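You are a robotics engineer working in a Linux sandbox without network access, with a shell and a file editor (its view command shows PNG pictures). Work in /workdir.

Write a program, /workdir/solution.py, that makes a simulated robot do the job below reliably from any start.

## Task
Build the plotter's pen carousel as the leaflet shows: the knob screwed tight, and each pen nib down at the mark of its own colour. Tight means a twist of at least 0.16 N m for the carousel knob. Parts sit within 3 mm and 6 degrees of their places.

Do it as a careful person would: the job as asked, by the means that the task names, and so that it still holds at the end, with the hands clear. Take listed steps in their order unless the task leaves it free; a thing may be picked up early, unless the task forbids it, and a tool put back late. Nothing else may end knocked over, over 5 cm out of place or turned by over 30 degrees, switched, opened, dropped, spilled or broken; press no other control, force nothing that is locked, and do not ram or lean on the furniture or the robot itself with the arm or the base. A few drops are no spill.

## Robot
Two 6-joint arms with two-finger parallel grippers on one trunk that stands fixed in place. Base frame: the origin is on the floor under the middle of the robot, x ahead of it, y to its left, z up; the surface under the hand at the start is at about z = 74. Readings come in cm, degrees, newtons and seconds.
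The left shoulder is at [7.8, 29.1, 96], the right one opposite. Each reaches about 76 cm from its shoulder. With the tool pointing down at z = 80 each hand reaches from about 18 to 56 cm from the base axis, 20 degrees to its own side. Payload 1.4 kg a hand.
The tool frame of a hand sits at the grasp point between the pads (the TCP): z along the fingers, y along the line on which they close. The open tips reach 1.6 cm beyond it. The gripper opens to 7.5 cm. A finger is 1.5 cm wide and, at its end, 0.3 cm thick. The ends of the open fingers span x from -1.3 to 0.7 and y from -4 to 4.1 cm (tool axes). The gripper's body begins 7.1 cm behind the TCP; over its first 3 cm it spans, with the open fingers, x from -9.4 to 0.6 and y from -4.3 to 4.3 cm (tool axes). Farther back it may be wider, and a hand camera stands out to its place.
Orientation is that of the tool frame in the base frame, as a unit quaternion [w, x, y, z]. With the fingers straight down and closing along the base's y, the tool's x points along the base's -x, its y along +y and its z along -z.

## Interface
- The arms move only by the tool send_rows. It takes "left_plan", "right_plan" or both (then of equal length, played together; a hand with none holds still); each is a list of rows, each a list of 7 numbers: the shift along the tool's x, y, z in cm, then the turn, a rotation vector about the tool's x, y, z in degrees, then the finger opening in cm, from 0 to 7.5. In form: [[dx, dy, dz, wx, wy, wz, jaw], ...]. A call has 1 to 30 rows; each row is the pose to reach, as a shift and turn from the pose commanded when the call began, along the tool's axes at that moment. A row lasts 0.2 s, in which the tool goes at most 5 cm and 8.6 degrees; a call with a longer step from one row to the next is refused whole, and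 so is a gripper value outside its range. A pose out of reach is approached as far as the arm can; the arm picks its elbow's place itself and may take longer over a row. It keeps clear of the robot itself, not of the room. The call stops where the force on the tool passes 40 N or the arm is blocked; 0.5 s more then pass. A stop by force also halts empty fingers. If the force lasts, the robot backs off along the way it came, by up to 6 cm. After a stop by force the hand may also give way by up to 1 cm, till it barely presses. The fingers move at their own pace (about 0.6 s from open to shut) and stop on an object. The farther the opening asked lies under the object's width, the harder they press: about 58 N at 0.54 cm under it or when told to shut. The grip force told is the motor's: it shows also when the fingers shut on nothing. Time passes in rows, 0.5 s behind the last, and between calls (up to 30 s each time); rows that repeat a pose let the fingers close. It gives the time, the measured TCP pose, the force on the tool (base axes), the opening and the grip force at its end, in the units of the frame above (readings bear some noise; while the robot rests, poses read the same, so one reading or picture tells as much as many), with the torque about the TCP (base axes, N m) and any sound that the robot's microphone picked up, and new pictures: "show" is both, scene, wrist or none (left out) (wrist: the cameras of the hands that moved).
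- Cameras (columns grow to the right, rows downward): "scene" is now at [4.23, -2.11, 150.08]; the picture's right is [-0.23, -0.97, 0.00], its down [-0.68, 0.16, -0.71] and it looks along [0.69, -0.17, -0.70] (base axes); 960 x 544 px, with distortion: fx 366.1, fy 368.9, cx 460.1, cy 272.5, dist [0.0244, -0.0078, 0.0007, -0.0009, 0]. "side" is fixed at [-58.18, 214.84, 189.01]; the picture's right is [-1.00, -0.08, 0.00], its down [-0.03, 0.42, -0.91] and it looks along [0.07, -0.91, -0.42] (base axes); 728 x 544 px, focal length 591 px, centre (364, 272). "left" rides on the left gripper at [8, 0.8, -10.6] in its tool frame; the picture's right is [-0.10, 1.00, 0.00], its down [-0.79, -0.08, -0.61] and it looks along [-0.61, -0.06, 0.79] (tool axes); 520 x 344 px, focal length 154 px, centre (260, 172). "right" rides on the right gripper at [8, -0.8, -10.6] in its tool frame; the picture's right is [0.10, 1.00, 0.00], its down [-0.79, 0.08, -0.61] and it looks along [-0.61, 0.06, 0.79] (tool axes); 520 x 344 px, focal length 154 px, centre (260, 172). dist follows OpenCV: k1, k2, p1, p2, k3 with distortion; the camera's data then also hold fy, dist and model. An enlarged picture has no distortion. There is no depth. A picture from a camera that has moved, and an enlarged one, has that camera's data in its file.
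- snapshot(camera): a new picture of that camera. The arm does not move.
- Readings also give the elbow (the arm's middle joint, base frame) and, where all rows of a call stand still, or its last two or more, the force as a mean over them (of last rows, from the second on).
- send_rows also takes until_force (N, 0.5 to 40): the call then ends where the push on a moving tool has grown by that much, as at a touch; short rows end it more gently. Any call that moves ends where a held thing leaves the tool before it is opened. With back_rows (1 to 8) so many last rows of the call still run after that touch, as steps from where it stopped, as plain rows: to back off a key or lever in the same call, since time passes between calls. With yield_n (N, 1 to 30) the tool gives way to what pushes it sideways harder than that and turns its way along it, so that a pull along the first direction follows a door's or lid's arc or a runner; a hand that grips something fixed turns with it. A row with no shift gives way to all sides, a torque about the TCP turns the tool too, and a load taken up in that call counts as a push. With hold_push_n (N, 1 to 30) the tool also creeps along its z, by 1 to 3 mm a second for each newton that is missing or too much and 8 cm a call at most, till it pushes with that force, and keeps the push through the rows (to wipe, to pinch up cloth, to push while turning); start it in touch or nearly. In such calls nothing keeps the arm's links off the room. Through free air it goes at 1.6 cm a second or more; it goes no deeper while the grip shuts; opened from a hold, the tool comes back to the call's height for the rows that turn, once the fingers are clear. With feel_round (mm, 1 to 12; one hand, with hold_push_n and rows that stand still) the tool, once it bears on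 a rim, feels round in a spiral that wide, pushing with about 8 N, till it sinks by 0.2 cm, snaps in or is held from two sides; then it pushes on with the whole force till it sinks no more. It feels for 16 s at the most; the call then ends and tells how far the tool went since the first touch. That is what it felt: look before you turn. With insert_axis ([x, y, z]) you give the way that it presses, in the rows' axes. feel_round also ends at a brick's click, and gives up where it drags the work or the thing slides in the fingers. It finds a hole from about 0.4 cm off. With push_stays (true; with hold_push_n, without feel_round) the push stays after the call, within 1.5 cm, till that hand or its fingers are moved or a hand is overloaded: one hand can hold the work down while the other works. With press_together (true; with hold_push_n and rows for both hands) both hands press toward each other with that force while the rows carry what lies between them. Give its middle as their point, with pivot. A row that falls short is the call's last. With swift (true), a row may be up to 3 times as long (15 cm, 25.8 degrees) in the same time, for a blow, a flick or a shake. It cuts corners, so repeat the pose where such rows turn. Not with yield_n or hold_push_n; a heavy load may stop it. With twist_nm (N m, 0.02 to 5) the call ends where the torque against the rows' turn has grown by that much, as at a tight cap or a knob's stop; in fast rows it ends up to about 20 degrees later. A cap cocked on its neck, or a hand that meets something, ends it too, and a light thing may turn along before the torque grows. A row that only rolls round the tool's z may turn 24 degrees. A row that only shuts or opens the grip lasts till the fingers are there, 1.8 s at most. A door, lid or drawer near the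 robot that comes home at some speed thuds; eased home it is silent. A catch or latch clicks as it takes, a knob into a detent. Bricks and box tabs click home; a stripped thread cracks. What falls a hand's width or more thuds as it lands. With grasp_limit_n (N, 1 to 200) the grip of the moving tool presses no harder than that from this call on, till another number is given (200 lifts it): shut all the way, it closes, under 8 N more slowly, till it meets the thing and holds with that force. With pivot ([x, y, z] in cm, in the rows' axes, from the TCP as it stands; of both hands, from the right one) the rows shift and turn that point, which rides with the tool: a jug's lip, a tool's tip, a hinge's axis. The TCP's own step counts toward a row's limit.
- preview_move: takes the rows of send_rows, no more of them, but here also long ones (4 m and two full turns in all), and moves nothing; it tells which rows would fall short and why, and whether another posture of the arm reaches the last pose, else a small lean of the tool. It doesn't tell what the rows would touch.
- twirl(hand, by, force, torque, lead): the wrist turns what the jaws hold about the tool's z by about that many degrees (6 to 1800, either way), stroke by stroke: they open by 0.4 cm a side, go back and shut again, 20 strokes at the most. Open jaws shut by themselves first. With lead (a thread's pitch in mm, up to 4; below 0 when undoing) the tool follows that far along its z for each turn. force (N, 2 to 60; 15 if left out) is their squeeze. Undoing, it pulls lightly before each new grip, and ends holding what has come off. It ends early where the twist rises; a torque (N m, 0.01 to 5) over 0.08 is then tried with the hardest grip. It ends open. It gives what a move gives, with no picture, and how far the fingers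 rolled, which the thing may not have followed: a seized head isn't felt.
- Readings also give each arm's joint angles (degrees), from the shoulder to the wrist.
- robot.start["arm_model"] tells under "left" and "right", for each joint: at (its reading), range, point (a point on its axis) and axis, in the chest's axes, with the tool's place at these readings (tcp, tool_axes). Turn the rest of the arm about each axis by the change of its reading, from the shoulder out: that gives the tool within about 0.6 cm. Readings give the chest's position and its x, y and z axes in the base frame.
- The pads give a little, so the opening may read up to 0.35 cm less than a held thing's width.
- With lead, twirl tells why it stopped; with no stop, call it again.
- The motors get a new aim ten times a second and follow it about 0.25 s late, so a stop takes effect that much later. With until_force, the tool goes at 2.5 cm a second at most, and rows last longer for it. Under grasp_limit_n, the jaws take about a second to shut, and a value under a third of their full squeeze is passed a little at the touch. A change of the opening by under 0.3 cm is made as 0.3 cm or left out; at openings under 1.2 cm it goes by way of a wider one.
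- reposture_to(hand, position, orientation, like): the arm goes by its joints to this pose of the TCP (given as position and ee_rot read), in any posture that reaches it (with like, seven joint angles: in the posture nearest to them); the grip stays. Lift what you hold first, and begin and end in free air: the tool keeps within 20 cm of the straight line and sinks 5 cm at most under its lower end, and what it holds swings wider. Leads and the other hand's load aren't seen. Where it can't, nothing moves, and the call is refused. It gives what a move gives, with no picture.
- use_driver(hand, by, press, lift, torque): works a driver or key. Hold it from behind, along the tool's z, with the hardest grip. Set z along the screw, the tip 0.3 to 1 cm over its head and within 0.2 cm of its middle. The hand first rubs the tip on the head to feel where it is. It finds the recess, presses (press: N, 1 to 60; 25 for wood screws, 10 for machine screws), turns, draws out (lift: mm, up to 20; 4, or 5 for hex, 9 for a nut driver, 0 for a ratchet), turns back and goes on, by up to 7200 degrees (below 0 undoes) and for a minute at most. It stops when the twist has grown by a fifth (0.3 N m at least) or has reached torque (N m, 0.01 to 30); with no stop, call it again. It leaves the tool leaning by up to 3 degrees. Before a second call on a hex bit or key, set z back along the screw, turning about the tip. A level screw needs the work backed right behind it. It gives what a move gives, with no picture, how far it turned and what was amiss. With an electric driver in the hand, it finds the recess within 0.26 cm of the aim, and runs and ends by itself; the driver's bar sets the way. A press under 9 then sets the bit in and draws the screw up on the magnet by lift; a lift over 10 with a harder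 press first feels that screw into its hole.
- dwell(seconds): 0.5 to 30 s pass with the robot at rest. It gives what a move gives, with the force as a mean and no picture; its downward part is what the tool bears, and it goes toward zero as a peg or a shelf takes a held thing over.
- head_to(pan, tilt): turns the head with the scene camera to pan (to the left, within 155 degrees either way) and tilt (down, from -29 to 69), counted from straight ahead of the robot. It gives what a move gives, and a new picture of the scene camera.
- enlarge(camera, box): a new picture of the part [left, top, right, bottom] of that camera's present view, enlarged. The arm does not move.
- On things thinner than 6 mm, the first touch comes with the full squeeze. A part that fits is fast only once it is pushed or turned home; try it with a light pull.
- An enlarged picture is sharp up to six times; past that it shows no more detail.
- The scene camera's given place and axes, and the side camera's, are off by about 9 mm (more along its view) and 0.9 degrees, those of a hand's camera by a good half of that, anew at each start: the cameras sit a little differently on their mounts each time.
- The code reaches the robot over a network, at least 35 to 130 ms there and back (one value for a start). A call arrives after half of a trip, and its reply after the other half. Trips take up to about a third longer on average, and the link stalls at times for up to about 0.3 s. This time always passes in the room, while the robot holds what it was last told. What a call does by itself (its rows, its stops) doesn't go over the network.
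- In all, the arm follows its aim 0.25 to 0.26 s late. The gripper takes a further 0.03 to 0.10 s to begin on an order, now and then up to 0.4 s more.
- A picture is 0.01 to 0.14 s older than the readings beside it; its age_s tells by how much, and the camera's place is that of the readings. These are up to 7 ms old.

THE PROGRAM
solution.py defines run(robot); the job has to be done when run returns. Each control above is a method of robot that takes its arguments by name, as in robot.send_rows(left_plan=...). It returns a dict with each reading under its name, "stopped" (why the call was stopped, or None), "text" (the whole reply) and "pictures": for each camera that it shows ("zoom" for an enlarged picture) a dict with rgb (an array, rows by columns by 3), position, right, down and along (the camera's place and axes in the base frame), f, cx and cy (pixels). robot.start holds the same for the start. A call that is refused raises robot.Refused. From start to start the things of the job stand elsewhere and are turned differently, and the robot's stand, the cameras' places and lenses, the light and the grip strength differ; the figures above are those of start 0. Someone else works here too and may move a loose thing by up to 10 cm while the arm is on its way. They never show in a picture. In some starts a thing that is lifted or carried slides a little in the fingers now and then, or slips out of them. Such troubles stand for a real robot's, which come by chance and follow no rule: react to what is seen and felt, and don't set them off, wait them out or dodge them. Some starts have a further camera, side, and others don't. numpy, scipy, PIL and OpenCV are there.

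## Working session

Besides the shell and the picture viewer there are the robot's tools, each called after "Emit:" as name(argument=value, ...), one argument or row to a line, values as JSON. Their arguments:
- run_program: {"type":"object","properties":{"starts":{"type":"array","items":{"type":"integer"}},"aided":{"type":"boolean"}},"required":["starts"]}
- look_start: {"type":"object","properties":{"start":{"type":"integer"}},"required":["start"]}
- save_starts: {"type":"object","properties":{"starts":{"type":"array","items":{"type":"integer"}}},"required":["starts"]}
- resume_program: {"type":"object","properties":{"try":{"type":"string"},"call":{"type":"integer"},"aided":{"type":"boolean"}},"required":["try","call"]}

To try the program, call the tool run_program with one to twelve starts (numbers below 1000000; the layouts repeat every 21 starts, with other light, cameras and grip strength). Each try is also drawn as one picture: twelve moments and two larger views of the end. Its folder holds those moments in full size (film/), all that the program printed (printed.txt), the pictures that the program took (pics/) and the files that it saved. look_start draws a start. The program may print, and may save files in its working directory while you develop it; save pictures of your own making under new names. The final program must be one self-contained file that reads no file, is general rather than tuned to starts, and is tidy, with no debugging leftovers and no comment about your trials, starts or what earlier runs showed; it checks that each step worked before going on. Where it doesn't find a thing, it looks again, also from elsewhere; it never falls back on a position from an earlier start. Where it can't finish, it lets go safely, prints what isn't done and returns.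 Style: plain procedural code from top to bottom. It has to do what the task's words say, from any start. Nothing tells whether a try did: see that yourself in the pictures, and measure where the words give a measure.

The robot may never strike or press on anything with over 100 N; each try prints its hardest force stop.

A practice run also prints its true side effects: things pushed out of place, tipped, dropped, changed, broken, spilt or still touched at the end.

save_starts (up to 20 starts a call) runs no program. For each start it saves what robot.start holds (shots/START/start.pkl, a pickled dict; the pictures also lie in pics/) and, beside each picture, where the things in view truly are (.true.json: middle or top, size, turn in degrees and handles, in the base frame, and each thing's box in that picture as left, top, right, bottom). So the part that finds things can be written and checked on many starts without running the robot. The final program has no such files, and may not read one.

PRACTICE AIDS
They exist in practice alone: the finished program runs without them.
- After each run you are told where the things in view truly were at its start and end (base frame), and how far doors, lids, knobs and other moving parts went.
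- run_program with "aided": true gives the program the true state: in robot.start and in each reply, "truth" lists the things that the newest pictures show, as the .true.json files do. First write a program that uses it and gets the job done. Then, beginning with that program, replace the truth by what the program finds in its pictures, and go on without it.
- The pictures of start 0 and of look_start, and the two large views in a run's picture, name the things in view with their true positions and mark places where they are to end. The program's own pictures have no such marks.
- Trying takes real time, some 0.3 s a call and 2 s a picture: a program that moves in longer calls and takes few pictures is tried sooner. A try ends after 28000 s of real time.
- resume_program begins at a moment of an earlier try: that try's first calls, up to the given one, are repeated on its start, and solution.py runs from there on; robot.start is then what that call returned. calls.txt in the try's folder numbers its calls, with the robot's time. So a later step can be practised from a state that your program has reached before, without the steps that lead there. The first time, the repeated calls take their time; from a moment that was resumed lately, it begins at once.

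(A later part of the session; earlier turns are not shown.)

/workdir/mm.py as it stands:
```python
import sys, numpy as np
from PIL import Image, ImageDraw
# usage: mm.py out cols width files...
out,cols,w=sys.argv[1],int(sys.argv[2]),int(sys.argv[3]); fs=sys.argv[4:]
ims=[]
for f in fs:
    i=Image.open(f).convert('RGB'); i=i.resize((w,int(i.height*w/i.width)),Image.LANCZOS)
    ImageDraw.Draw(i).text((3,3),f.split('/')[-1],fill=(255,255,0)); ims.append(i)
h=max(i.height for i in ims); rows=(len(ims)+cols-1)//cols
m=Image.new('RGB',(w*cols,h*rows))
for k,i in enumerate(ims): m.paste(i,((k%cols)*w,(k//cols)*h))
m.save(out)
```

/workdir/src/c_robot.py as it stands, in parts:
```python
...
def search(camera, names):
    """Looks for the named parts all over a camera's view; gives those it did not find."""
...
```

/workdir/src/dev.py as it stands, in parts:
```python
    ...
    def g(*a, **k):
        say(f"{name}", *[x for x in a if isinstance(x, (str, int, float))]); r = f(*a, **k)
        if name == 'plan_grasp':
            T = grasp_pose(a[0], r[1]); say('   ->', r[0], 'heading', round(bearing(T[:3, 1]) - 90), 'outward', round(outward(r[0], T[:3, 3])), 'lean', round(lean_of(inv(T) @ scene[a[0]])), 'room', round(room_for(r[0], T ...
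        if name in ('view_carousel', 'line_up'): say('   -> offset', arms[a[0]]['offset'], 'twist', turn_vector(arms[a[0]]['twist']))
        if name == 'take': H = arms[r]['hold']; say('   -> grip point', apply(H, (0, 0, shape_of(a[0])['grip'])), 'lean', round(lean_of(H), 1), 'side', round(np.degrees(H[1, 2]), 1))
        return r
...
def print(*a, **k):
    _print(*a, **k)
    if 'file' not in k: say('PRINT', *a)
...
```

Emit:
run_program(
  starts=[0,3,4,9],
  aided=true,
)

```text
start 0: the program ran to its end; ended at 788 s after 551 calls; force stops 0; side effects: none; picture: runs/011_start0/film.png
truly, at the start (base frame, cm): carousel base middle [52.6, -13.4, 77.6], turned -123.0 degrees; spacer tube middle [59.0, -29.6, 76.2], turned -98.0 degrees; guide disc middle [61.3, 24.2, 75.7], turned 4.0 degrees; black carousel pen middle [46.7, 18.9, 79.2], turned -96.0 degrees; red carousel pen middle [48.2, -36.9, 79.2], turned -92.0 degrees; orange carousel pen middle [47.8, -45.7, 79.2], turned -92.0 degrees; yellow carousel pen middle [47.6, 27.7, 79.2], turned -96.0 degrees; green carousel pen middle [46.3, 14.5, 79.2], turned -96.0 degrees; blue carousel pen middle [48.4, -32.5, 79.2], turned -92.0 degrees; purple carousel pen middle [47.2, 23.3, 79.2], turned -96.0 degrees; pink carousel pen middle [48.0, -41.3, 79.2], turned -92.0 degrees; carousel knob middle [61.6, -49.2, 76.0], turned 26.0 degrees; carousel knob board middle [54.5, -39.3, 76.6], turned -92.0 degrees; carousel disc board middle [53.3, 20.4, 76.6], turned -96.0 degrees; small yellow t-shirt middle [34.7, 50.8, 77.5], its own corners (two of the hem, then the upper outer ends) [[26.9, 50.1, 74.5], [34.1, 51.1, 74.5], [39.8, 40.7, 74.5], [29.3, 58.3, 74.5]], the middle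 of its top edge [43.2, 48.4, 74.9], 21% lying open
truly, at the end (base frame, cm): carousel base middle [36.0, -6.7, 77.6], turned -155.0 degrees; spacer tube middle [35.9, -6.8, 76.8], turned -60.0 degrees; guide disc middle [36.0, -6.7, 79.1], turned -66.0 degrees; black carousel pen middle [32.8, -3.7, 78.8], turned -112.0 degrees; red carousel pen middle [31.6, -6.8, 78.8], turned -65.0 degrees; orange carousel pen middle [33.0, -9.9, 78.8], turned -34.0 degrees; yellow carousel pen middle [36.1, -11.1, 78.8], turned -153.0 degrees; green carousel pen middle [39.2, -9.7, 78.8], turned -150.0 degrees; blue carousel pen middle [40.4, -6.6, 78.8], turned -69.0 degrees; purple carousel pen middle [39.0, -3.5, 78.8], turned -131.0 degrees; pink carousel pen middle [35.8, -2.4, 78.8], turned -78.0 degrees; carousel knob middle [36.0, -6.7, 81.2], turned 45.0 degrees; small yellow t-shirt middle [34.7, 50.8, 77.5], its own corners (two of the hem, then the upper outer ends) [[26.9, 50.1, 74.5], [34.1, 51.1, 74.5], [39.8, 40.7, 74.5], [29.3, 58.3, 74.5]], the middle of its top edge [43.2, 48.4, 74.9], 21% lying open; shirt tote middle [45.2, 49.5, 77.0], turned -90.0 degrees; small green t-shirt middle [55.6, 50.2, 77.6], its own corners (two of the hem, then the upper outer ends) [[53.8, 49.4, 76.5], [55.9, 48.8, 74.5], [57.5, 56.3, 74.5], [58.0, 39.8, 75.2]], the middle of its top edge [61.8, 49.9, 74.5], 20% lying open; carousel knob board middle [54.5, -39.3, 76.6], turned -92.0 degrees
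base: the base is not where it was

start 3: the program ran to its end; ended at 828 s after 613 calls; force stops 0; side effects: none; picture: runs/011_start3/film.png
truly, at the start (base frame, cm): carousel base middle [52.8, -20.5, 77.6], turned -79.0 degrees; spacer tube middle [55.7, -38.9, 76.2], turned -16.0 degrees; guide disc middle [59.5, 4.0, 75.7], turned -56.0 degrees; black carousel pen middle [46.7, 5.7, 79.2], turned -82.0 degrees; red carousel pen middle [46.3, -44.9, 79.2], turned -91.0 degrees; orange carousel pen middle [46.1, -53.7, 79.2], turned -91.0 degrees; yellow carousel pen middle [45.5, 14.4, 79.2], turned -82.0 degrees; green carousel pen middle [47.3, 1.3, 79.2], turned -82.0 degrees; blue carousel pen middle [46.3, -40.5, 79.2], turned -91.0 degrees; purple carousel pen middle [46.1, 10.0, 79.2], turned -82.0 degrees; pink carousel pen middle [46.2, -49.3, 79.2], turned -91.0 degrees; carousel knob middle [63.3, -58.3, 75.4], turned 84.0 degrees; carousel disc board middle [52.7, 8.7, 76.6], turned -82.0 degrees; carousel knob board middle [52.6, -47.2, 76.6], turned -91.0 degrees; small yellow t-shirt middle [34.7, 40.8, 77.5], its own corners (two of the hem, then the upper outer ends) [[26.9, 40.1, 74.5], [34.1, 41.1, 74.5], [39.7, 30.7, 74.5], [29.3, 48.3, 74.5]], the middle of its top edge [43.2, 38.4, 74.9], 21% lying open; shirt tote middle [45.2, 39.5, 77.0], turned -90.0 degrees
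truly, at the end (base frame, cm): carousel base middle [35.0, -6.3, 77.6], turned -49.0 degrees; spacer tube middle [35.0, -6.3, 76.8], turned 34.0 degrees; guide disc middle [35.0, -6.2, 79.1], turned -50.0 degrees; black carousel pen middle [33.0, -10.2, 78.8], turned -77.0 degrees; red carousel pen middle [36.3, -10.5, 78.8], turned -56.0 degrees; orange carousel pen middle [38.9, -8.2, 78.8], turned 21.0 degrees; yellow carousel pen middle [39.1, -4.9, 78.8], turned -147.0 degrees; green carousel pen middle [37.0, -2.4, 78.8], turned -83.0 degrees; blue carousel pen middle [33.7, -2.1, 78.8], turned -55.0 degrees; purple carousel pen middle [31.1, -4.3, 78.8], turned -107.0 degrees; pink carousel pen middle [30.8, -7.6, 78.8], turned -30.0 degrees; carousel knob middle [35.0, -6.3, 81.2], turned -116.0 degrees; small yellow t-shirt middle [34.7, 40.8, 77.5], its own corners (two of the hem, then the upper outer ends) [[26.9, 40.1, 74.5], [34.1, 41.1, 74.5], [39.7, 30.7, 74.5], [29.3, 48.3, 74.5]], the middle of its top edge [43.2, 38.4, 74.9], 21% lying open; shirt tote middle [45.2, 39.5, 77.0], turned -90.0 degrees; carousel knob board middle [52.5, -47.3, 76.6], turned -91.0 degrees; small green t-shirt middle [55.6, 40.2, 77.6], its own corners (two of the hem, then the upper outer ends) [[53.8, 39.4, 76.5], [55.9, 38.8, 74.5], [57.5, 46.3, 74.5], [58.0, 29.8, 75.2]], the middle of its top edge [61.8, 39.9, 74.5], 20% lying open
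knob: the knob is not where it was

start 4: the program ran to its end; ended at 716 s after 474 calls; force stops 0; side effects: none; picture: runs/011_start4/film.png
truly, at the start (base frame, cm): carousel base middle [51.8, -14.7, 77.6], turned -87.0 degrees; spacer tube middle [56.1, -35.4, 76.2], turned -35.0 degrees; guide disc middle [56.6, 6.9, 75.7], turned -104.0 degrees; black carousel pen middle [47.5, 12.9, 79.2], turned -92.0 degrees; red carousel pen middle [46.9, -40.3, 79.2], turned -89.0 degrees; orange carousel pen middle [47.1, -49.1, 79.2], turned -89.0 degrees; yellow carousel pen middle [47.8, 21.7, 79.2], turned -92.0 degrees; green carousel pen middle [47.3, 8.5, 79.2], turned -92.0 degrees; blue carousel pen middle [46.9, -35.9, 79.2], turned -89.0 degrees; purple carousel pen middle [47.6, 17.3, 79.2], turned -92.0 degrees; pink carousel pen middle [47.0, -44.7, 79.2], turned -89.0 degrees; carousel knob middle [56.7, -48.7, 76.0], turned 115.0 degrees; carousel disc board middle [53.9, 14.9, 76.6], turned -92.0 degrees; carousel knob board middle [53.4, -42.4, 76.6], turned -89.0 degrees; small yellow t-shirt middle [34.7, 45.8, 77.5], its own corners (two of the hem, then the upper outer ends) [[26.9, 45.1, 74.5], [34.1, 46.1, 74.5], [39.7, 35.7, 74.5], [29.3, 53.3, 74.5]], the middle of its top edge [43.2, 43.4, 74.9], 21% lying open; shirt tote middle [45.2, 44.5, 77.0], turned -90.0 degrees
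truly, at the end (base frame, cm): carousel base middle [34.8, -7.9, 77.6], turned -49.0 degrees; spacer tube middle [34.9, -7.9, 76.8], turned 31.0 degrees; guide disc middle [34.8, -7.9, 79.1], turned -139.0 degrees; black carousel pen middle [32.9, -11.8, 78.8], turned -98.0 degrees; red carousel pen middle [36.2, -12.1, 78.8], turned -47.0 degrees; orange carousel pen middle [38.7, -9.9, 78.8], turned 13.0 degrees; yellow carousel pen middle [39.0, -6.6, 78.8], turned -153.0 degrees; green carousel pen middle [36.8, -4.0, 78.8], turned -102.0 degrees; blue carousel pen middle [33.5, -3.8, 78.8], turned -66.0 degrees; purple carousel pen middle [30.9, -6.0, 78.8], turned -132.0 degrees; pink carousel pen middle [30.7, -9.3, 78.8], turned -25.0 degrees; carousel knob middle [34.8, -7.9, 81.2], turned -149.0 degrees; small yellow t-shirt middle [34.7, 45.8, 77.5], its own corners (two of the hem, then the upper outer ends) [[26.9, 45.1, 74.5], [34.1, 46.1, 74.5], [39.7, 35.7, 74.5], [29.3, 53.3, 74.5]], the middle of its top edge [43.2, 43.4, 74.9], 21% lying open; shirt tote middle [45.2, 44.5, 77.0], turned -90.0 degrees; carousel knob board middle [53.3, -42.5, 76.6], turned -89.0 degrees; small green t-shirt middle [55.6, 45.2, 77.6], its own corners (two of the hem, then the upper outer ends) [[53.8, 44.4, 76.5], [55.9, 43.8, 74.5], [57.5, 51.3, 74.5], [58.0, 34.8, 75.2]], the middle of its top edge [61.8, 44.9, 74.5], 20% lying open

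start 9: the program ran to its end; ended at 38 s after 34 calls; force stops 0; side effects: none; picture: runs/011_start9/film.png
truly, at the start (base frame, cm): carousel base middle [53.1, -21.5, 77.6], turned -78.0 degrees; spacer tube middle [63.4, -55.6, 75.9], turned 82.0 degrees; guide disc middle [63.5, 5.8, 75.6], turned 90.0 degrees; black carousel pen middle [47.0, 5.8, 79.2], turned -90.0 degrees; red carousel pen middle [47.9, -45.5, 79.2], turned -102.0 degrees; orange carousel pen middle [46.0, -54.1, 79.2], turned -102.0 degrees; yellow carousel pen middle [47.0, 14.6, 79.2], turned -90.0 degrees; green carousel pen middle [47.0, 1.4, 79.2], turned -90.0 degrees; blue carousel pen middle [48.8, -41.2, 79.2], turned -102.0 degrees; purple carousel pen middle [47.0, 10.2, 79.2], turned -90.0 degrees; pink carousel pen middle [47.0, -49.8, 79.2], turned -102.0 degrees; carousel knob middle [53.9, -50.3, 76.0], turned 143.0 degrees; carousel knob board middle [53.7, -49.1, 76.6], turned -102.0 degrees; carousel disc board middle [53.4, 8.0, 76.6], turned -90.0 degrees; small yellow t-shirt middle [34.7, 40.8, 77.5], its own corners (two of the hem, then the upper outer ends) [[26.9, 40.1, 74.5], [34.1, 41.1, 74.5], [39.7, 30.7, 74.5], [29.3, 48.3, 74.5]], the middle of its top edge [43.2, 38.4, 74.9], 21% lying open; shirt tote middle [45.2, 39.5, 77.0], turned -90.0 degrees
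truly, at the end (base frame, cm): carousel base middle [53.1, -21.5, 77.6], turned -78.0 degrees; spacer tube middle [63.4, -55.6, 75.9], turned 82.0 degrees; guide disc middle [63.5, 5.8, 75.6], turned 90.0 degrees; black carousel pen middle [47.0, 5.8, 79.2], turned -90.0 degrees; red carousel pen middle [47.9, -45.5, 79.2], turned -102.0 degrees; orange carousel pen middle [46.0, -54.1, 79.2], turned -102.0 degrees; yellow carousel pen middle [47.0, 14.6, 79.2], turned -90.0 degrees; green carousel pen middle [47.0, 1.4, 79.2], turned -90.0 degrees; blue carousel pen middle [48.8, -41.2, 79.2], turned -102.0 degrees; purple carousel pen middle [47.0, 10.2, 79.2], turned -90.0 degrees; pink carousel pen middle [47.0, -49.8, 79.2], turned -102.0 degrees; carousel knob middle [53.9, -50.3, 76.0], turned 143.0 degrees; small yellow t-shirt middle [34.7, 40.8, 77.5], its own corners (two of the hem, then the upper outer ends) [[26.9, 40.1, 74.5], [34.1, 41.1, 74.5], [39.7, 30.7, 74.5], [29.3, 48.3, 74.5]], the middle of its top edge [43.2, 38.4, 74.9], 21% lying open; shirt tote middle [45.2, 39.5, 77.0], turned -90.0 degrees; carousel knob board middle [53.7, -49.1, 76.6], turned -102.0 degrees; small green t-shirt middle [55.6, 40.2, 77.6], its own corners (two of the hem, then the upper outer ends) [[53.8, 39.4, 76.5], [55.9, 38.8, 74.5], [57.5, 46.3, 74.5], [58.0, 29.8, 75.2]], the middle of its top edge [61.8, 39.9, 74.5], 20% lying open
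EXC RuntimeError('not found: disc')
```

View /workdir/runs/011_start0/film.png

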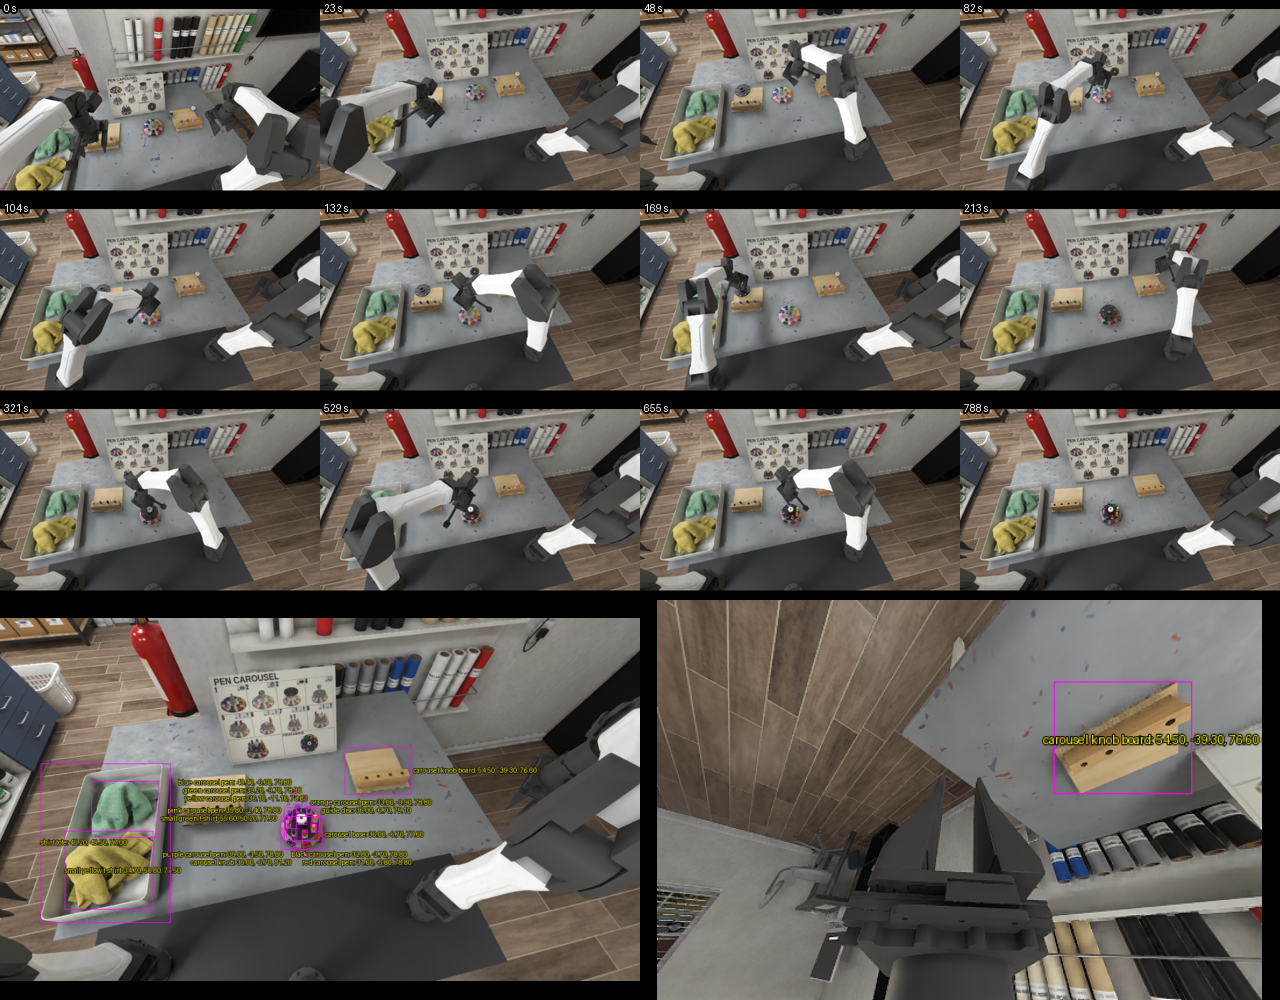

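```bash
cd /workdir; tail -qn1 runs/011*/log.txt; grep -E '^  L' runs/011_start9/log.txt | cut -c1-150; echo; grep -n -B12 PRINT runs/011_start3/log.txt | cut -c1-180
```

```text
clock 787.5 real 916 cpu 80
clock 827.8 real 1017 cpu 108
clock 716.2 real 807 cpu 57
clock 34.1 real 70 cpu 26
  L1 base 0.78 g6 at [ 51.76 -22.38  78.37] moved [-2.71 -0.33  2.37] [-0.3  1.1 11.9] tilt 1.2 true [53.1, -21.5, 77.6] y-78.0 t0
  L2 disc 0.24 g6 at [62.28  4.84 76.1 ] moved [ 1.21 -0.12  0.1 ] [-0.2 -0.6 -0.5] tilt 0.6 true [63.5, 5.8, 75.6] y90.0 t8
  L3 disc 0.14 g6 at [ 74.69 -30.27  76.22] moved [ 1.72 -1.81  0.22] [ 1.  -1.8  0. ] tilt 2.1 true [63.5, 5.8, 75.6] y90.0 t8
  L4 disc 0.08 g6 at [28.13 37.59 77.11] moved [ 1.14 -0.47  1.11] [-3.7 -0.7 14.9] tilt 3.7 true [63.5, 5.8, 75.6] y90.0 t8
  L5 disc 0.07 g6 at [51.25 33.14 77.23] moved [ 1.26 -3.42  1.23] [-5.1  0.5 28.7] tilt 5.1 true [63.5, 5.8, 75.6] y90.0 t8
  L6 disc 0.09 g6 at [ 49.53 -25.25  78.02] moved [2.83 2.31 2.02] [ 0.3  5.1 37.7] tilt 5.0 true [63.5, 5.8, 75.6] y90.0 t8
  L7 disc 0.17 g6 at [75.58 -6.88 77.8 ] moved [2.64 1.06 1.8 ] [-0.5  0.6 13.9] tilt 0.8 true [63.5, 5.8, 75.6] y90.0 t8
  L8 red 0.52 g31 at [ 46.72 -46.61  79.75] moved [-1.59  1.6   0.25] [-0.2  1.4 -0. ] tilt 1.4 true [47.9, -45.5, 79.2] y-102.0 t0
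  L9 black 0.14 g31 at [35.09 30.78 80.05] moved [1.47 2.16 0.55] [-72.9  53.2  -0.2] tilt 90.3 true [47.0, 5.8, 79.2] y-90.0 t0
  L10 black 0.53 g31 at [45.97  4.98 79.52] moved [-1.19 -0.18  0.02] [-0.6  2.   0. ] tilt 2.1 true [47.0, 5.8, 79.2] y-90.0 t0
  L11 yellow 0.50 g31 at [46.02 13.81 79.48] moved [-1.58 -0.57 -0.02] [-0.7  0.8  0. ] tilt 1.1 true [47.0, 14.6, 79.2] y-90.0 t0
  L12 orange 0.51 g31 at [ 44.71 -55.15  79.98] moved [-1.57  1.91  0.48] [-0.1  1.4  0. ] tilt 1.4 true [46.0, -54.1, 79.2] y-102.0 t0
  L13 blue 0.54 g31 at [ 47.55 -42.17  79.92] moved [-1.72  1.52  0.42] [-0.3  1.3 -0. ] tilt 1.3 true [48.8, -41.2, 79.2] y-102.0 t0
  L14 green 0.56 g31 at [45.91  0.57 79.61] moved [-1.67 -0.08  0.11] [-0.4  1.8  0. ] tilt 1.8 true [47.0, 1.4, 79.2] y-90.0 t0
  L15 pink 0.27 g31 at [ 70.78 -26.83  80.91] moved [ 2.34 -1.36  1.41] [  9.6 -88.    0.4] tilt 88.5 true [47.0, -49.8, 79.2] y-102.0 t0
  L16 pink 0.48 g31 at [ 45.6  -50.75  80.06] moved [-1.63  1.78  0.56] [-0.7  1.1  0. ] tilt 1.3 true [47.0, -49.8, 79.2] y-102.0 t0
  L17 purple 0.53 g31 at [45.95  9.38 79.58] moved [-1.43 -0.41  0.08] [-0.5  1.   0. ] tilt 1.2 true [47.0, 10.2, 79.2] y-90.0 t0
  L18 knob 0.17 g40 at [27.52 37.74 75.36] moved [-1.36  0.12 -0.64] [11.6 21.6  4.1] tilt 24.5 true [53.9, -50.3, 76.0] y143.0 t0
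  L19 knob 0.11 g40 at [22.81 30.68 76.3 ] moved [0.64 0.92 0.3 ] [ 3.5 64.6  4.4] tilt 64.6 true [53.9, -50.3, 76.0] y143.0 t0
  L20 knob 0.60 g40 at [ 52.54 -51.34  76.75] moved [-1.52  0.94  0.75] [-0.3  1.1 -7.5] tilt 1.2 true [53.9, -50.3, 76.0] y143.0 t0
  L21 tube 0.19 g25 at [33.29 31.82 75.29] moved [-1.89  1.77 -0.71] [-63.9  61.2   1.9] tilt 88.5 true [63.4, -55.6, 75.9] y82.0 t17
  L22 tube 0.23 g25 at [ 74.52 -29.41  77.71] moved [ 2.03 -0.76  1.71] [33.3 81.9  0.6] tilt 88.4 true [63.4, -55.6, 75.9] y82.0 t17
  L23 tube 0.17 g25 at [55.6  29.53 77.02] moved [ 1.08 -0.13  1.02] [ 14.2 -15.3  -0.1] tilt 20.9 true [63.4, -55.6, 75.9] y82.0 t17
  L24 tube 0.14 g25 at [28.74 38.28 74.78] moved [ 0.44  2.84 -1.22] [ 0.7 21.5 -0.1] tilt 21.5 true [63.4, -55.6, 75.9] y82.0 t17
  L25 tube 0.14 g25 at [61.61  8.54 75.41] moved [-0.73 -0.7  -0.59] [ -1.4 -91.2  -1.4] tilt 91.2 true [63.4, -55.6, 75.9] y82.0 t17
  L26 tube 0.15 g25 at [63.54  5.2  76.56] moved [0.6  0.15 0.56] [-6.7 24.8  1.2] tilt 25.7 true [63.4, -55.6, 75.9] y82.0 t17
  L27 tube 0.13 g25 at [27.69 37.52 76.81] moved [ 0.7  -0.54  0.81] [ 81.1 -34.9  -1.2] tilt 88.3 true [63.4, -55.6, 75.9] y82.0 t17
  L28 tube 0.13 g25 at [46.74 38.55 74.69] moved [-1.23  2.52 -1.31] [-16.2  16.4  -0. ] tilt 23.0 true [63.4, -55.6, 75.9] y82.0 t17
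  L29 tube 0.37 g25 at [59.72 -1.55 74.56] moved [-2.45 -2.09 -1.44] [-90.9   0.2  -0.2] tilt 90.9 true [63.4, -55.6, 75.9] y82.0 t17
  L30 tube 0.13 g25 at [60.39  8.29 76.79] moved [2.61 1.18 0.79] [  2.  -88.6   2. ] tilt 88.6 true [63.4, -55.6, 75.9] y82.0 t17
  L31 tube 0.19 g25 at [40.74 36.1  76.23] moved [-0.21 -1.93  0.23] [-22.1   5.5  -1. ] tilt 22.8 true [63.4, -55.6, 75.9] y82.0 t17
  L32 tube 0.12 g25 at [59.47  0.76 77.19] moved [ 1.5  -2.28  1.19] [-88.5   0.6  -0.6] tilt 88.5 true [63.4, -55.6, 75.9] y82.0 t17
  L33 tube 0.17 g25 at [39.52 31.48 74.43] moved [-1.93  1.85 -1.57] [-64.8  62.2   1.8] tilt 89.8 true [63.4, -55.6, 75.9] y82.0 t17
  L34 tube 0.62 g25 at [ 61.89 -56.55  76.58] moved [-2.6   1.73  0.58] [ 3.3 17.7 -0.6] tilt 18.0 true [63.4, -55.6, 75.9] y82.0 t17
  L35 disc 0.22 g6 at [62.07  5.49 76.11] moved [ 1.41 -0.08  0.11] [ 0.3 -0.5 -0.4] tilt 0.6 true [63.5, 5.8, 75.6] y90.0 t8
  L36 disc 0.07 g6 at [50.7  33.86 77.84] moved [ 1.21 -2.74  1.84] [-2.   0.2 23.5] tilt 2.0 true [63.5, 5.8, 75.6] y90.0 t8
  L37 disc 0.06 g6 at [55.48 34.48 75.13] moved [ 0.2   3.07 -0.87] [0.5 2.7 9.5] tilt 2.8 true [63.5, 5.8, 75.6] y90.0 t8
  L38 disc 0.13 g6 at [ 73.55 -29.53  77.32] moved [ 0.62 -2.1   1.32] [-1.8  1.1 35.2] tilt 2.1 true [63.5, 5.8, 75.6] y90.0 t8
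  L39 disc 0.16 g6 at [75.16 -6.93 78.3 ] moved [2.18 0.14 2.3 ] [ 0.1 -0.8 13.4] tilt 0.8 true [63.5, 5.8, 75.6] y90.0 t8
  L40 disc 0.10 g6 at [ 47.24 -24.64  76.39] moved [1.69 2.14 0.39] [ 3.8 -2.6  1.3] tilt 4.6 true [63.5, 5.8, 75.6] y90.0 t8
  L41 disc 0.26 g6 at [62.6   4.25 76.1 ] moved [ 0.98 -0.09  0.1 ] [-0.5  1.4 -0.9] tilt 1.5 true [63.5, 5.8, 75.6] y90.0 t8
  L42 disc 0.13 g6 at [ 75.21 -31.18  76.3 ] moved [ 2.12 -1.78  0.3 ] [ 1.  -0.6  0.2] tilt 1.2 true [63.5, 5.8, 75.6] y90.0 t8
  L43 disc 0.09 g6 at [ 47.6  -25.54  77.48] moved [0.05 2.33 1.48] [ 0.7  3.3 36.9] tilt 3.3 true [63.5, 5.8, 75.6] y90.0 t8
  L44 disc 0.07 g6 at [55.02 28.52 76.87] moved [0.68 2.81 0.87] [2.5 0.  1.3] tilt 2.5 true [63.5, 5.8, 75.6] y90.0 t8
  L45 disc 0.08 g6 at [51.01 36.88 75.6 ] moved [ 1.    0.56 -0.4 ] [ 0.1  2.  15.6] tilt 2.0 true [63.5, 5.8, 75.6] y90.0 t8
  L46 disc 0.15 g6 at [75.39 -9.86 77.87] moved [ 2.27 -1.2   1.87] [-0.1  0.1 37.2] tilt 0.2 true [63.5, 5.8, 75.6] y90.0 t8

203-  #140 167s r [ 33.4 -30.1  77.5] n2 d[ 0.15 -0.16 -1.07] err[ 0.03 -0.12  0.07] 0.3 F [-0.  1.  1.] Tz 0.01 jaw 3.04 31  
204-  #141 169s r [ 33.5 -30.   75.9] n8 d[-0.03  0.12 -1.87] err[ 0.11 -0.02  0.29] 0.4 F [-2.  0.  6.] Tz 0.02 jaw 3.04 32 {'until_force': 8} 
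205-let_go right
206-  #142 171s r [ 33.5 -30.1  75.9] n3 d[0. 0. 0.] err[ 0.01 -0.03  0.04] 0.2 F [-0.  0.  1.] Tz -0.02 jaw 4.34 0  
207-  #143 172s r [ 33.4 -30.1  79.1] n4 d[0.  0.  3.5] err[-0.14 -0.04 -0.29] 0.0 F [1. 1. 0.] Tz 0.0 jaw 4.34 0  
208-take knob
209-plan_grasp knob
210-   -> right heading 0 outward 0 lean 59 room 3.0
211-  #144 174s r [ 33.4 -30.   80.8] n2 d[0.  0.  1.5] err[0.04 0.09 0.16] 0.2 F [ 0. -1. -1.] Tz 0.02 jaw 4.34 0  
212-  #145 176s r [ 34.2 -30.1  82.3] n10 d[0.74 0.01 1.56] err[ 0.05 -0.13 -0.08] 0.4 F [-1.  0.  0.] Tz 0.02 jaw 7.5 0  
213-  L69 knob 0.30 g15 at [ 32.69 -30.28  76.01] moved [-0.31 -0.28  0.44] [-9.8 -0.7  1.1] tilt 88.8 true [33.3, -30.5, 75.5] y89.0 t90
214-  L70 knob 0.32 g273 at [ 32.7  -30.27  76.13] moved [-0.3  -0.27  0.55] [-8.9 -1.9  1.3] tilt 87.6 true [33.3, -30.5, 75.5] y89.0 t90
215:PRINT knob: the knob is not where it was
```

```bash
cd /workdir && cat > st.py <<'E'
import re,sys,glob,collections,numpy as np
# summary of a run's logs
for d in sorted(glob.glob(f'runs/{sys.argv[1]}*')):
    L=open(d+'/log.txt').read().split('\n'); step=None; C=collections.OrderedDict(); low=[]
    for l in L:
        w=l.split()
        if not w: continue
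        if w[0]=='do_step': step=w[1]; C[step]=collections.Counter(); ph=None
        if step is None: continue
        if w[0] in('take','stage','line_up','lower','find_again','tighten','let_go'): C[step][w[0]]+=1; ph=w[0]
        if w[0]=='misfit': C[step]['m_'+str(ph)]+=1
        m=re.match(r'  L(\d+) (\w+) ([\d.]+) g(\d+)',l)
        if m and ph!='find_again' and float(m[3])<.48: low.append(f'{m[1]}{m[2][:3]}:{m[3][1:]}')
        m=re.search(r' F \[([^\]]*)\]',l)
        if m:
            f=np.linalg.norm([float(x) for x in m[1].split()]); C[step]['F']=max(C[step]['F'],round(f))
    print(d[5:],L[-2],'|',' '.join(f"{k[:3]}:{c['m_line_up']}/{c['m_lower']}F{c['F']}"+''.join(f"[{t[:4]}{c[t]}]" for t,n in(('take',1),('lower',1),('find_again',0)) if c[t]>n) for k,c in C.items()))
    if low: print('    low',' '.join(low[:25]))
E
python3 st.py 011; python3 mm.py pics/a.png 3 500 runs/011_start3/L069*.jpg runs/011_start3/L070*.jpg runs/011_start9/L002*.jpg; W=200 ./lg 011_start4 'do_step knob' 150 | grep -A100 insert | tail -62 | grep -v ' base '
```

```text
011_start0 clock 787.5 real 916 cpu 80 | bas:0/0F12[take2][find1] tub:4/3F4 dis:1/2F4 kno:4/2F6[take2] red:2/3F2 bla:4/3F3 yel:2/3F3 ora:3/3F4 blu:1/3F4 gre:4/3F5 pin:2/3F2 pur:2/3F4
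    low 24bas:.10 25bas:.14 34tub:.47 35tub:.47 37bas:.44 71kno:.43 72kno:.38 73kno:.42 74kno:.43 194bas:.40 195bas:.43
011_start3 clock 827.8 real 1017 cpu 108 | bas:0/0F12 tub:6/3F2 dis:1/2F5 kno:3/4F6[take5][lowe2][find1] red:4/3F2 bla:4/3F3 yel:6/3F4 ora:1/3F5 blu:6/3F4 gre:2/3F6 pin:4/3F3 pur:3/3F2
    low 33tub:.45 35tub:.44 40tub:.44 69kno:.30 70kno:.32 77kno:.30 79kno:.43 81kno:.45 83kno:.45 84kno:.43
011_start4 clock 716.2 real 807 cpu 57 | bas:0/0F13 tub:1/3F5 dis:1/2F5 kno:1/1F3[take2] red:1/3F3 bla:2/3F2 yel:1/3F3 ora:1/3F6 blu:2/3F4 gre:1/3F3 pin:2/3F5 pur:6/3F2
011_start9 clock 34.1 real 70 cpu 26 | 
 L73 knob 0.57 g3 at [35. -6.11 81.18] moved [0. 0. -0.01] [0. 0. -8.2] tilt 0.2 y-149.0 t0
 misfit knob [0. -0.02 0.22]
let_go right
 #167 385s r [35.1 -6.2 82.6] n3 d[0. 0. 0.] err[0. 0.01 0.] 0.2 F [-0. -1. -0.] Tz -0.05 jaw 6.09 0 
 #168 386s r [35.1 -6.3 86.1] n4 d[0. 0. 3.5] err[0. -0.14 -0.05] 0.2 F [-0. 0. -0.] Tz 0.0 jaw 6.09 0 
 L75 knob 0.61 g3 at [34.99 -6.11 81.18] moved [-0.01 -0.01 -0.] [0.1 0.1 0.2] tilt 0.3 y-149.0 t0
 misfit knob [0.01 -0.02 0.3]
do_step red
insert red
take red
plan_grasp red
 -> right heading -13 outward -13 lean 20 room 2.2
 #171 391s r [47.2 -39.5 88.5] n13 d[12.06 -33.6 2.3] err[0.11 0.28 0.11] 0.3 F [1. -2. 0.] Tz 0.01 jaw 7.47 0 
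 L76 red 0.64 g5 at [47.29 -40.22 79.38] moved [-0.13 -0.32 0.21] [-2.5 0.1 0.] tilt 2.5 y-89.0 t0
 #173 393s r [47.1 -39.9 85.4] n4 d[-0.23 -0.47 -3.1] err[-0. -0.2 0.08] 0.2 F [1. -1. -0.] Tz -0.02 jaw 4.47 0 
 #174 394s r [47.2 -39.7 85.3] n2 d[0. 0.2 -0.08] err[0.04 0.03 -0.02] 0.3 F [-1. -0. 0.] Tz 0.02 jaw 2.97 0 
 L77 red 0.64 g1 at [47.45 -39.66 79.33] moved [0.03 0.23 -0.05] [-0.3 -0.5 0.] tilt 2.8 y-89.0 t0
 #176 395s r [47.2 -39.4 85.1] n2 d[-0.03 0.21 -0.24] err[0.02 0.06 0.01] 0.2 F [2. -2. -0.] Tz 0.01 jaw 2.67 0 
 #177 396s r [47.2 -39.5 82.6] n3 d[-0.02 -0.06 -2.61] err[0.04 -0.02 0.14] 0.3 F [0. 0. 0.] Tz 0.01 jaw 2.67 0 
 #178 398s r [47.1 -39.4 82.5] n3 d[0. 0. 0.] err[-0.05 0.06 -0.11] 0.4 F [-1. -0. -0.] Tz 0.02 jaw 1.11 26 {'grasp_limit_n': 30} 
 #179 400s r [47. -39.2 87.] n6 d[-0.03 0.22 4.59] err[-0.12 -0.01 -0.11] 0.1 F [1. 0. 0.] Tz 0.01 jaw 1.11 26 
 L78 red 0.65 g3 at [47.34 -39.42 83.76] moved [0.04 -0. -0.05] [0.2 1.5 -0.1] tilt 2.8 y-89.0 t0
 -> grip point [-0.09 0.02 1.02] lean 20.3 side 0.2
 #181 402s r [47. -39.3 91.4] n3 d[0. -0. 4.5] err[0.03 -0.06 -0.06] 0.1 F [-1. 0. 0.] Tz 0.0 jaw 1.11 26 
 #182 405s r [36. -10.5 90.3] n13 d[-10.92 28.77 -1.32] err[-0.06 -0.02 0.21] 0.3 F [0. 0. -0.] Tz 0.02 jaw 1.11 26 
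 L80 red 0.66 g3 at [36.11 -10.58 86.85] moved [-0.01 -0.01 0.02] [-0.1 0.1 0.] tilt 1.2 y-47.0 t1
 #185 407s r [36. -10.5 90.] n2 d[0.24 0.35 0.03] err[-0.03 0.02 -0.13] 0.4 F [-1. 0. -0.] Tz 0.05 jaw 1.11 26 
line_up right
 #186 408s r [36. -10.4 85.8] n4 d[0.03 -0.02 -4.27] err[-0.04 0.06 0.11] 0.4 F [-0. -1. -1.] Tz 0.04 jaw 1.11 26 
 L82 red 0.68 g1 at [36.4 -10.23 82.62] moved [-0.01 -0.01 0.01] [-0. -0.1 -0.] tilt 0.2 y-48.0 t1
 misfit red [0.06 3.85 0.2]
 -> offset [0.2 0.97 -0.46] twist [1.06 2.15 0.03]
lower right
 #189 411s r [36. -10.5 84.4] n5 d[0.01 -0.04 -1.44] err[-0.02 -0.03 -0.05] 0.4 F [1. 1. 0.] Tz -0.02 jaw 1.11 26 {'until_force': 8} 
 L84 red 0.63 g1 at [36.39 -10.3 81.14] moved [-0.01 -0.01 0.04] [0.4 -0.9 -0.] tilt 1.1 y-48.0 t1
 misfit red [0.04 2.37 1.09]
 #192 413s r [36.1 -10.5 82.4] n6 d[0.07 0.05 -1.89] err[0.04 -0.04 -0.02] 0.2 F [-0. 0. -0.] Tz -0.01 jaw 1.11 26 {'until_force': 8} 
 L86 red 0.63 g1 at [36.48 -10.35 79.2] moved [0.04 0.01 -0.08] [-1.6 1.4 -0.] tilt 2.2 y-48.0 t0
 misfit red [0.17 0.43 2.22]
 #195 415s r [36. -10.6 81.9] n3 d[-0.15 -0.03 -0.64] err[0.02 -0.03 0.1] 0.5 F [-1. -1. 3.] Tz 0.04 jaw 1.11 26 {'until_force': 8} 
 L88 red 0.63 g1 at [36.39 -10.25 78.64] moved [-0.02 -0.01 0.01] [-0.1 0.1 -0.] tilt 1.2 y-48.0 t2
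 misfit red [0.06 -0.14 1.17]
let_go right
 #198 417s r [36. -10.5 81.8] n3 d[0. 0. 0.] err[0.01 -0.07 -0.1] 0.3 F [-1. 0. 1.] Tz 0.0 jaw 2.43 0 
 #199 418s r [36.1 -10.4 85.2] n4 d[0. 0. 3.5] err[0.07 0.1 -0.13] 0.1 F [-1. -0. -1.] Tz 0.01 jaw 2.43 0 
 L90 red 0.60 g1 at [36.32 -10.29 78.82] moved [-0.07 -0.05 0.18] [1.8 -1.1 -0.] tilt 0.9 y-48.0 t0
 misfit red [0.07 0.04 0.94]
do_step black
insert black
take black
plan_grasp black
 -> left heading -20 outward -20 lean 20 room 2.2
 #202 421s r [36. -10.6 86.6] n2 d[0. -0. 1.5] err[-0.1 -0.08 0.01] 0.0 F [0. 0. -1.] Tz -0.04 jaw 2.43 0 
 #203 425s r [19.1 -51. 99.9] n18 d[-16.99 -40.38 13.4] err[0.1 -0.01 -0.09] 0.3 F [-0. 0. -1.] Tz 0.02 jaw 2.43 0 
 #204 429s l [47.3 14.8 88.5] n17 d[28.17 -36.35 -11.44] err[0.09 0.04 0.11] 0.4 F [-1. 1. 0.] Tz 0.05 jaw 7.5 0 
```

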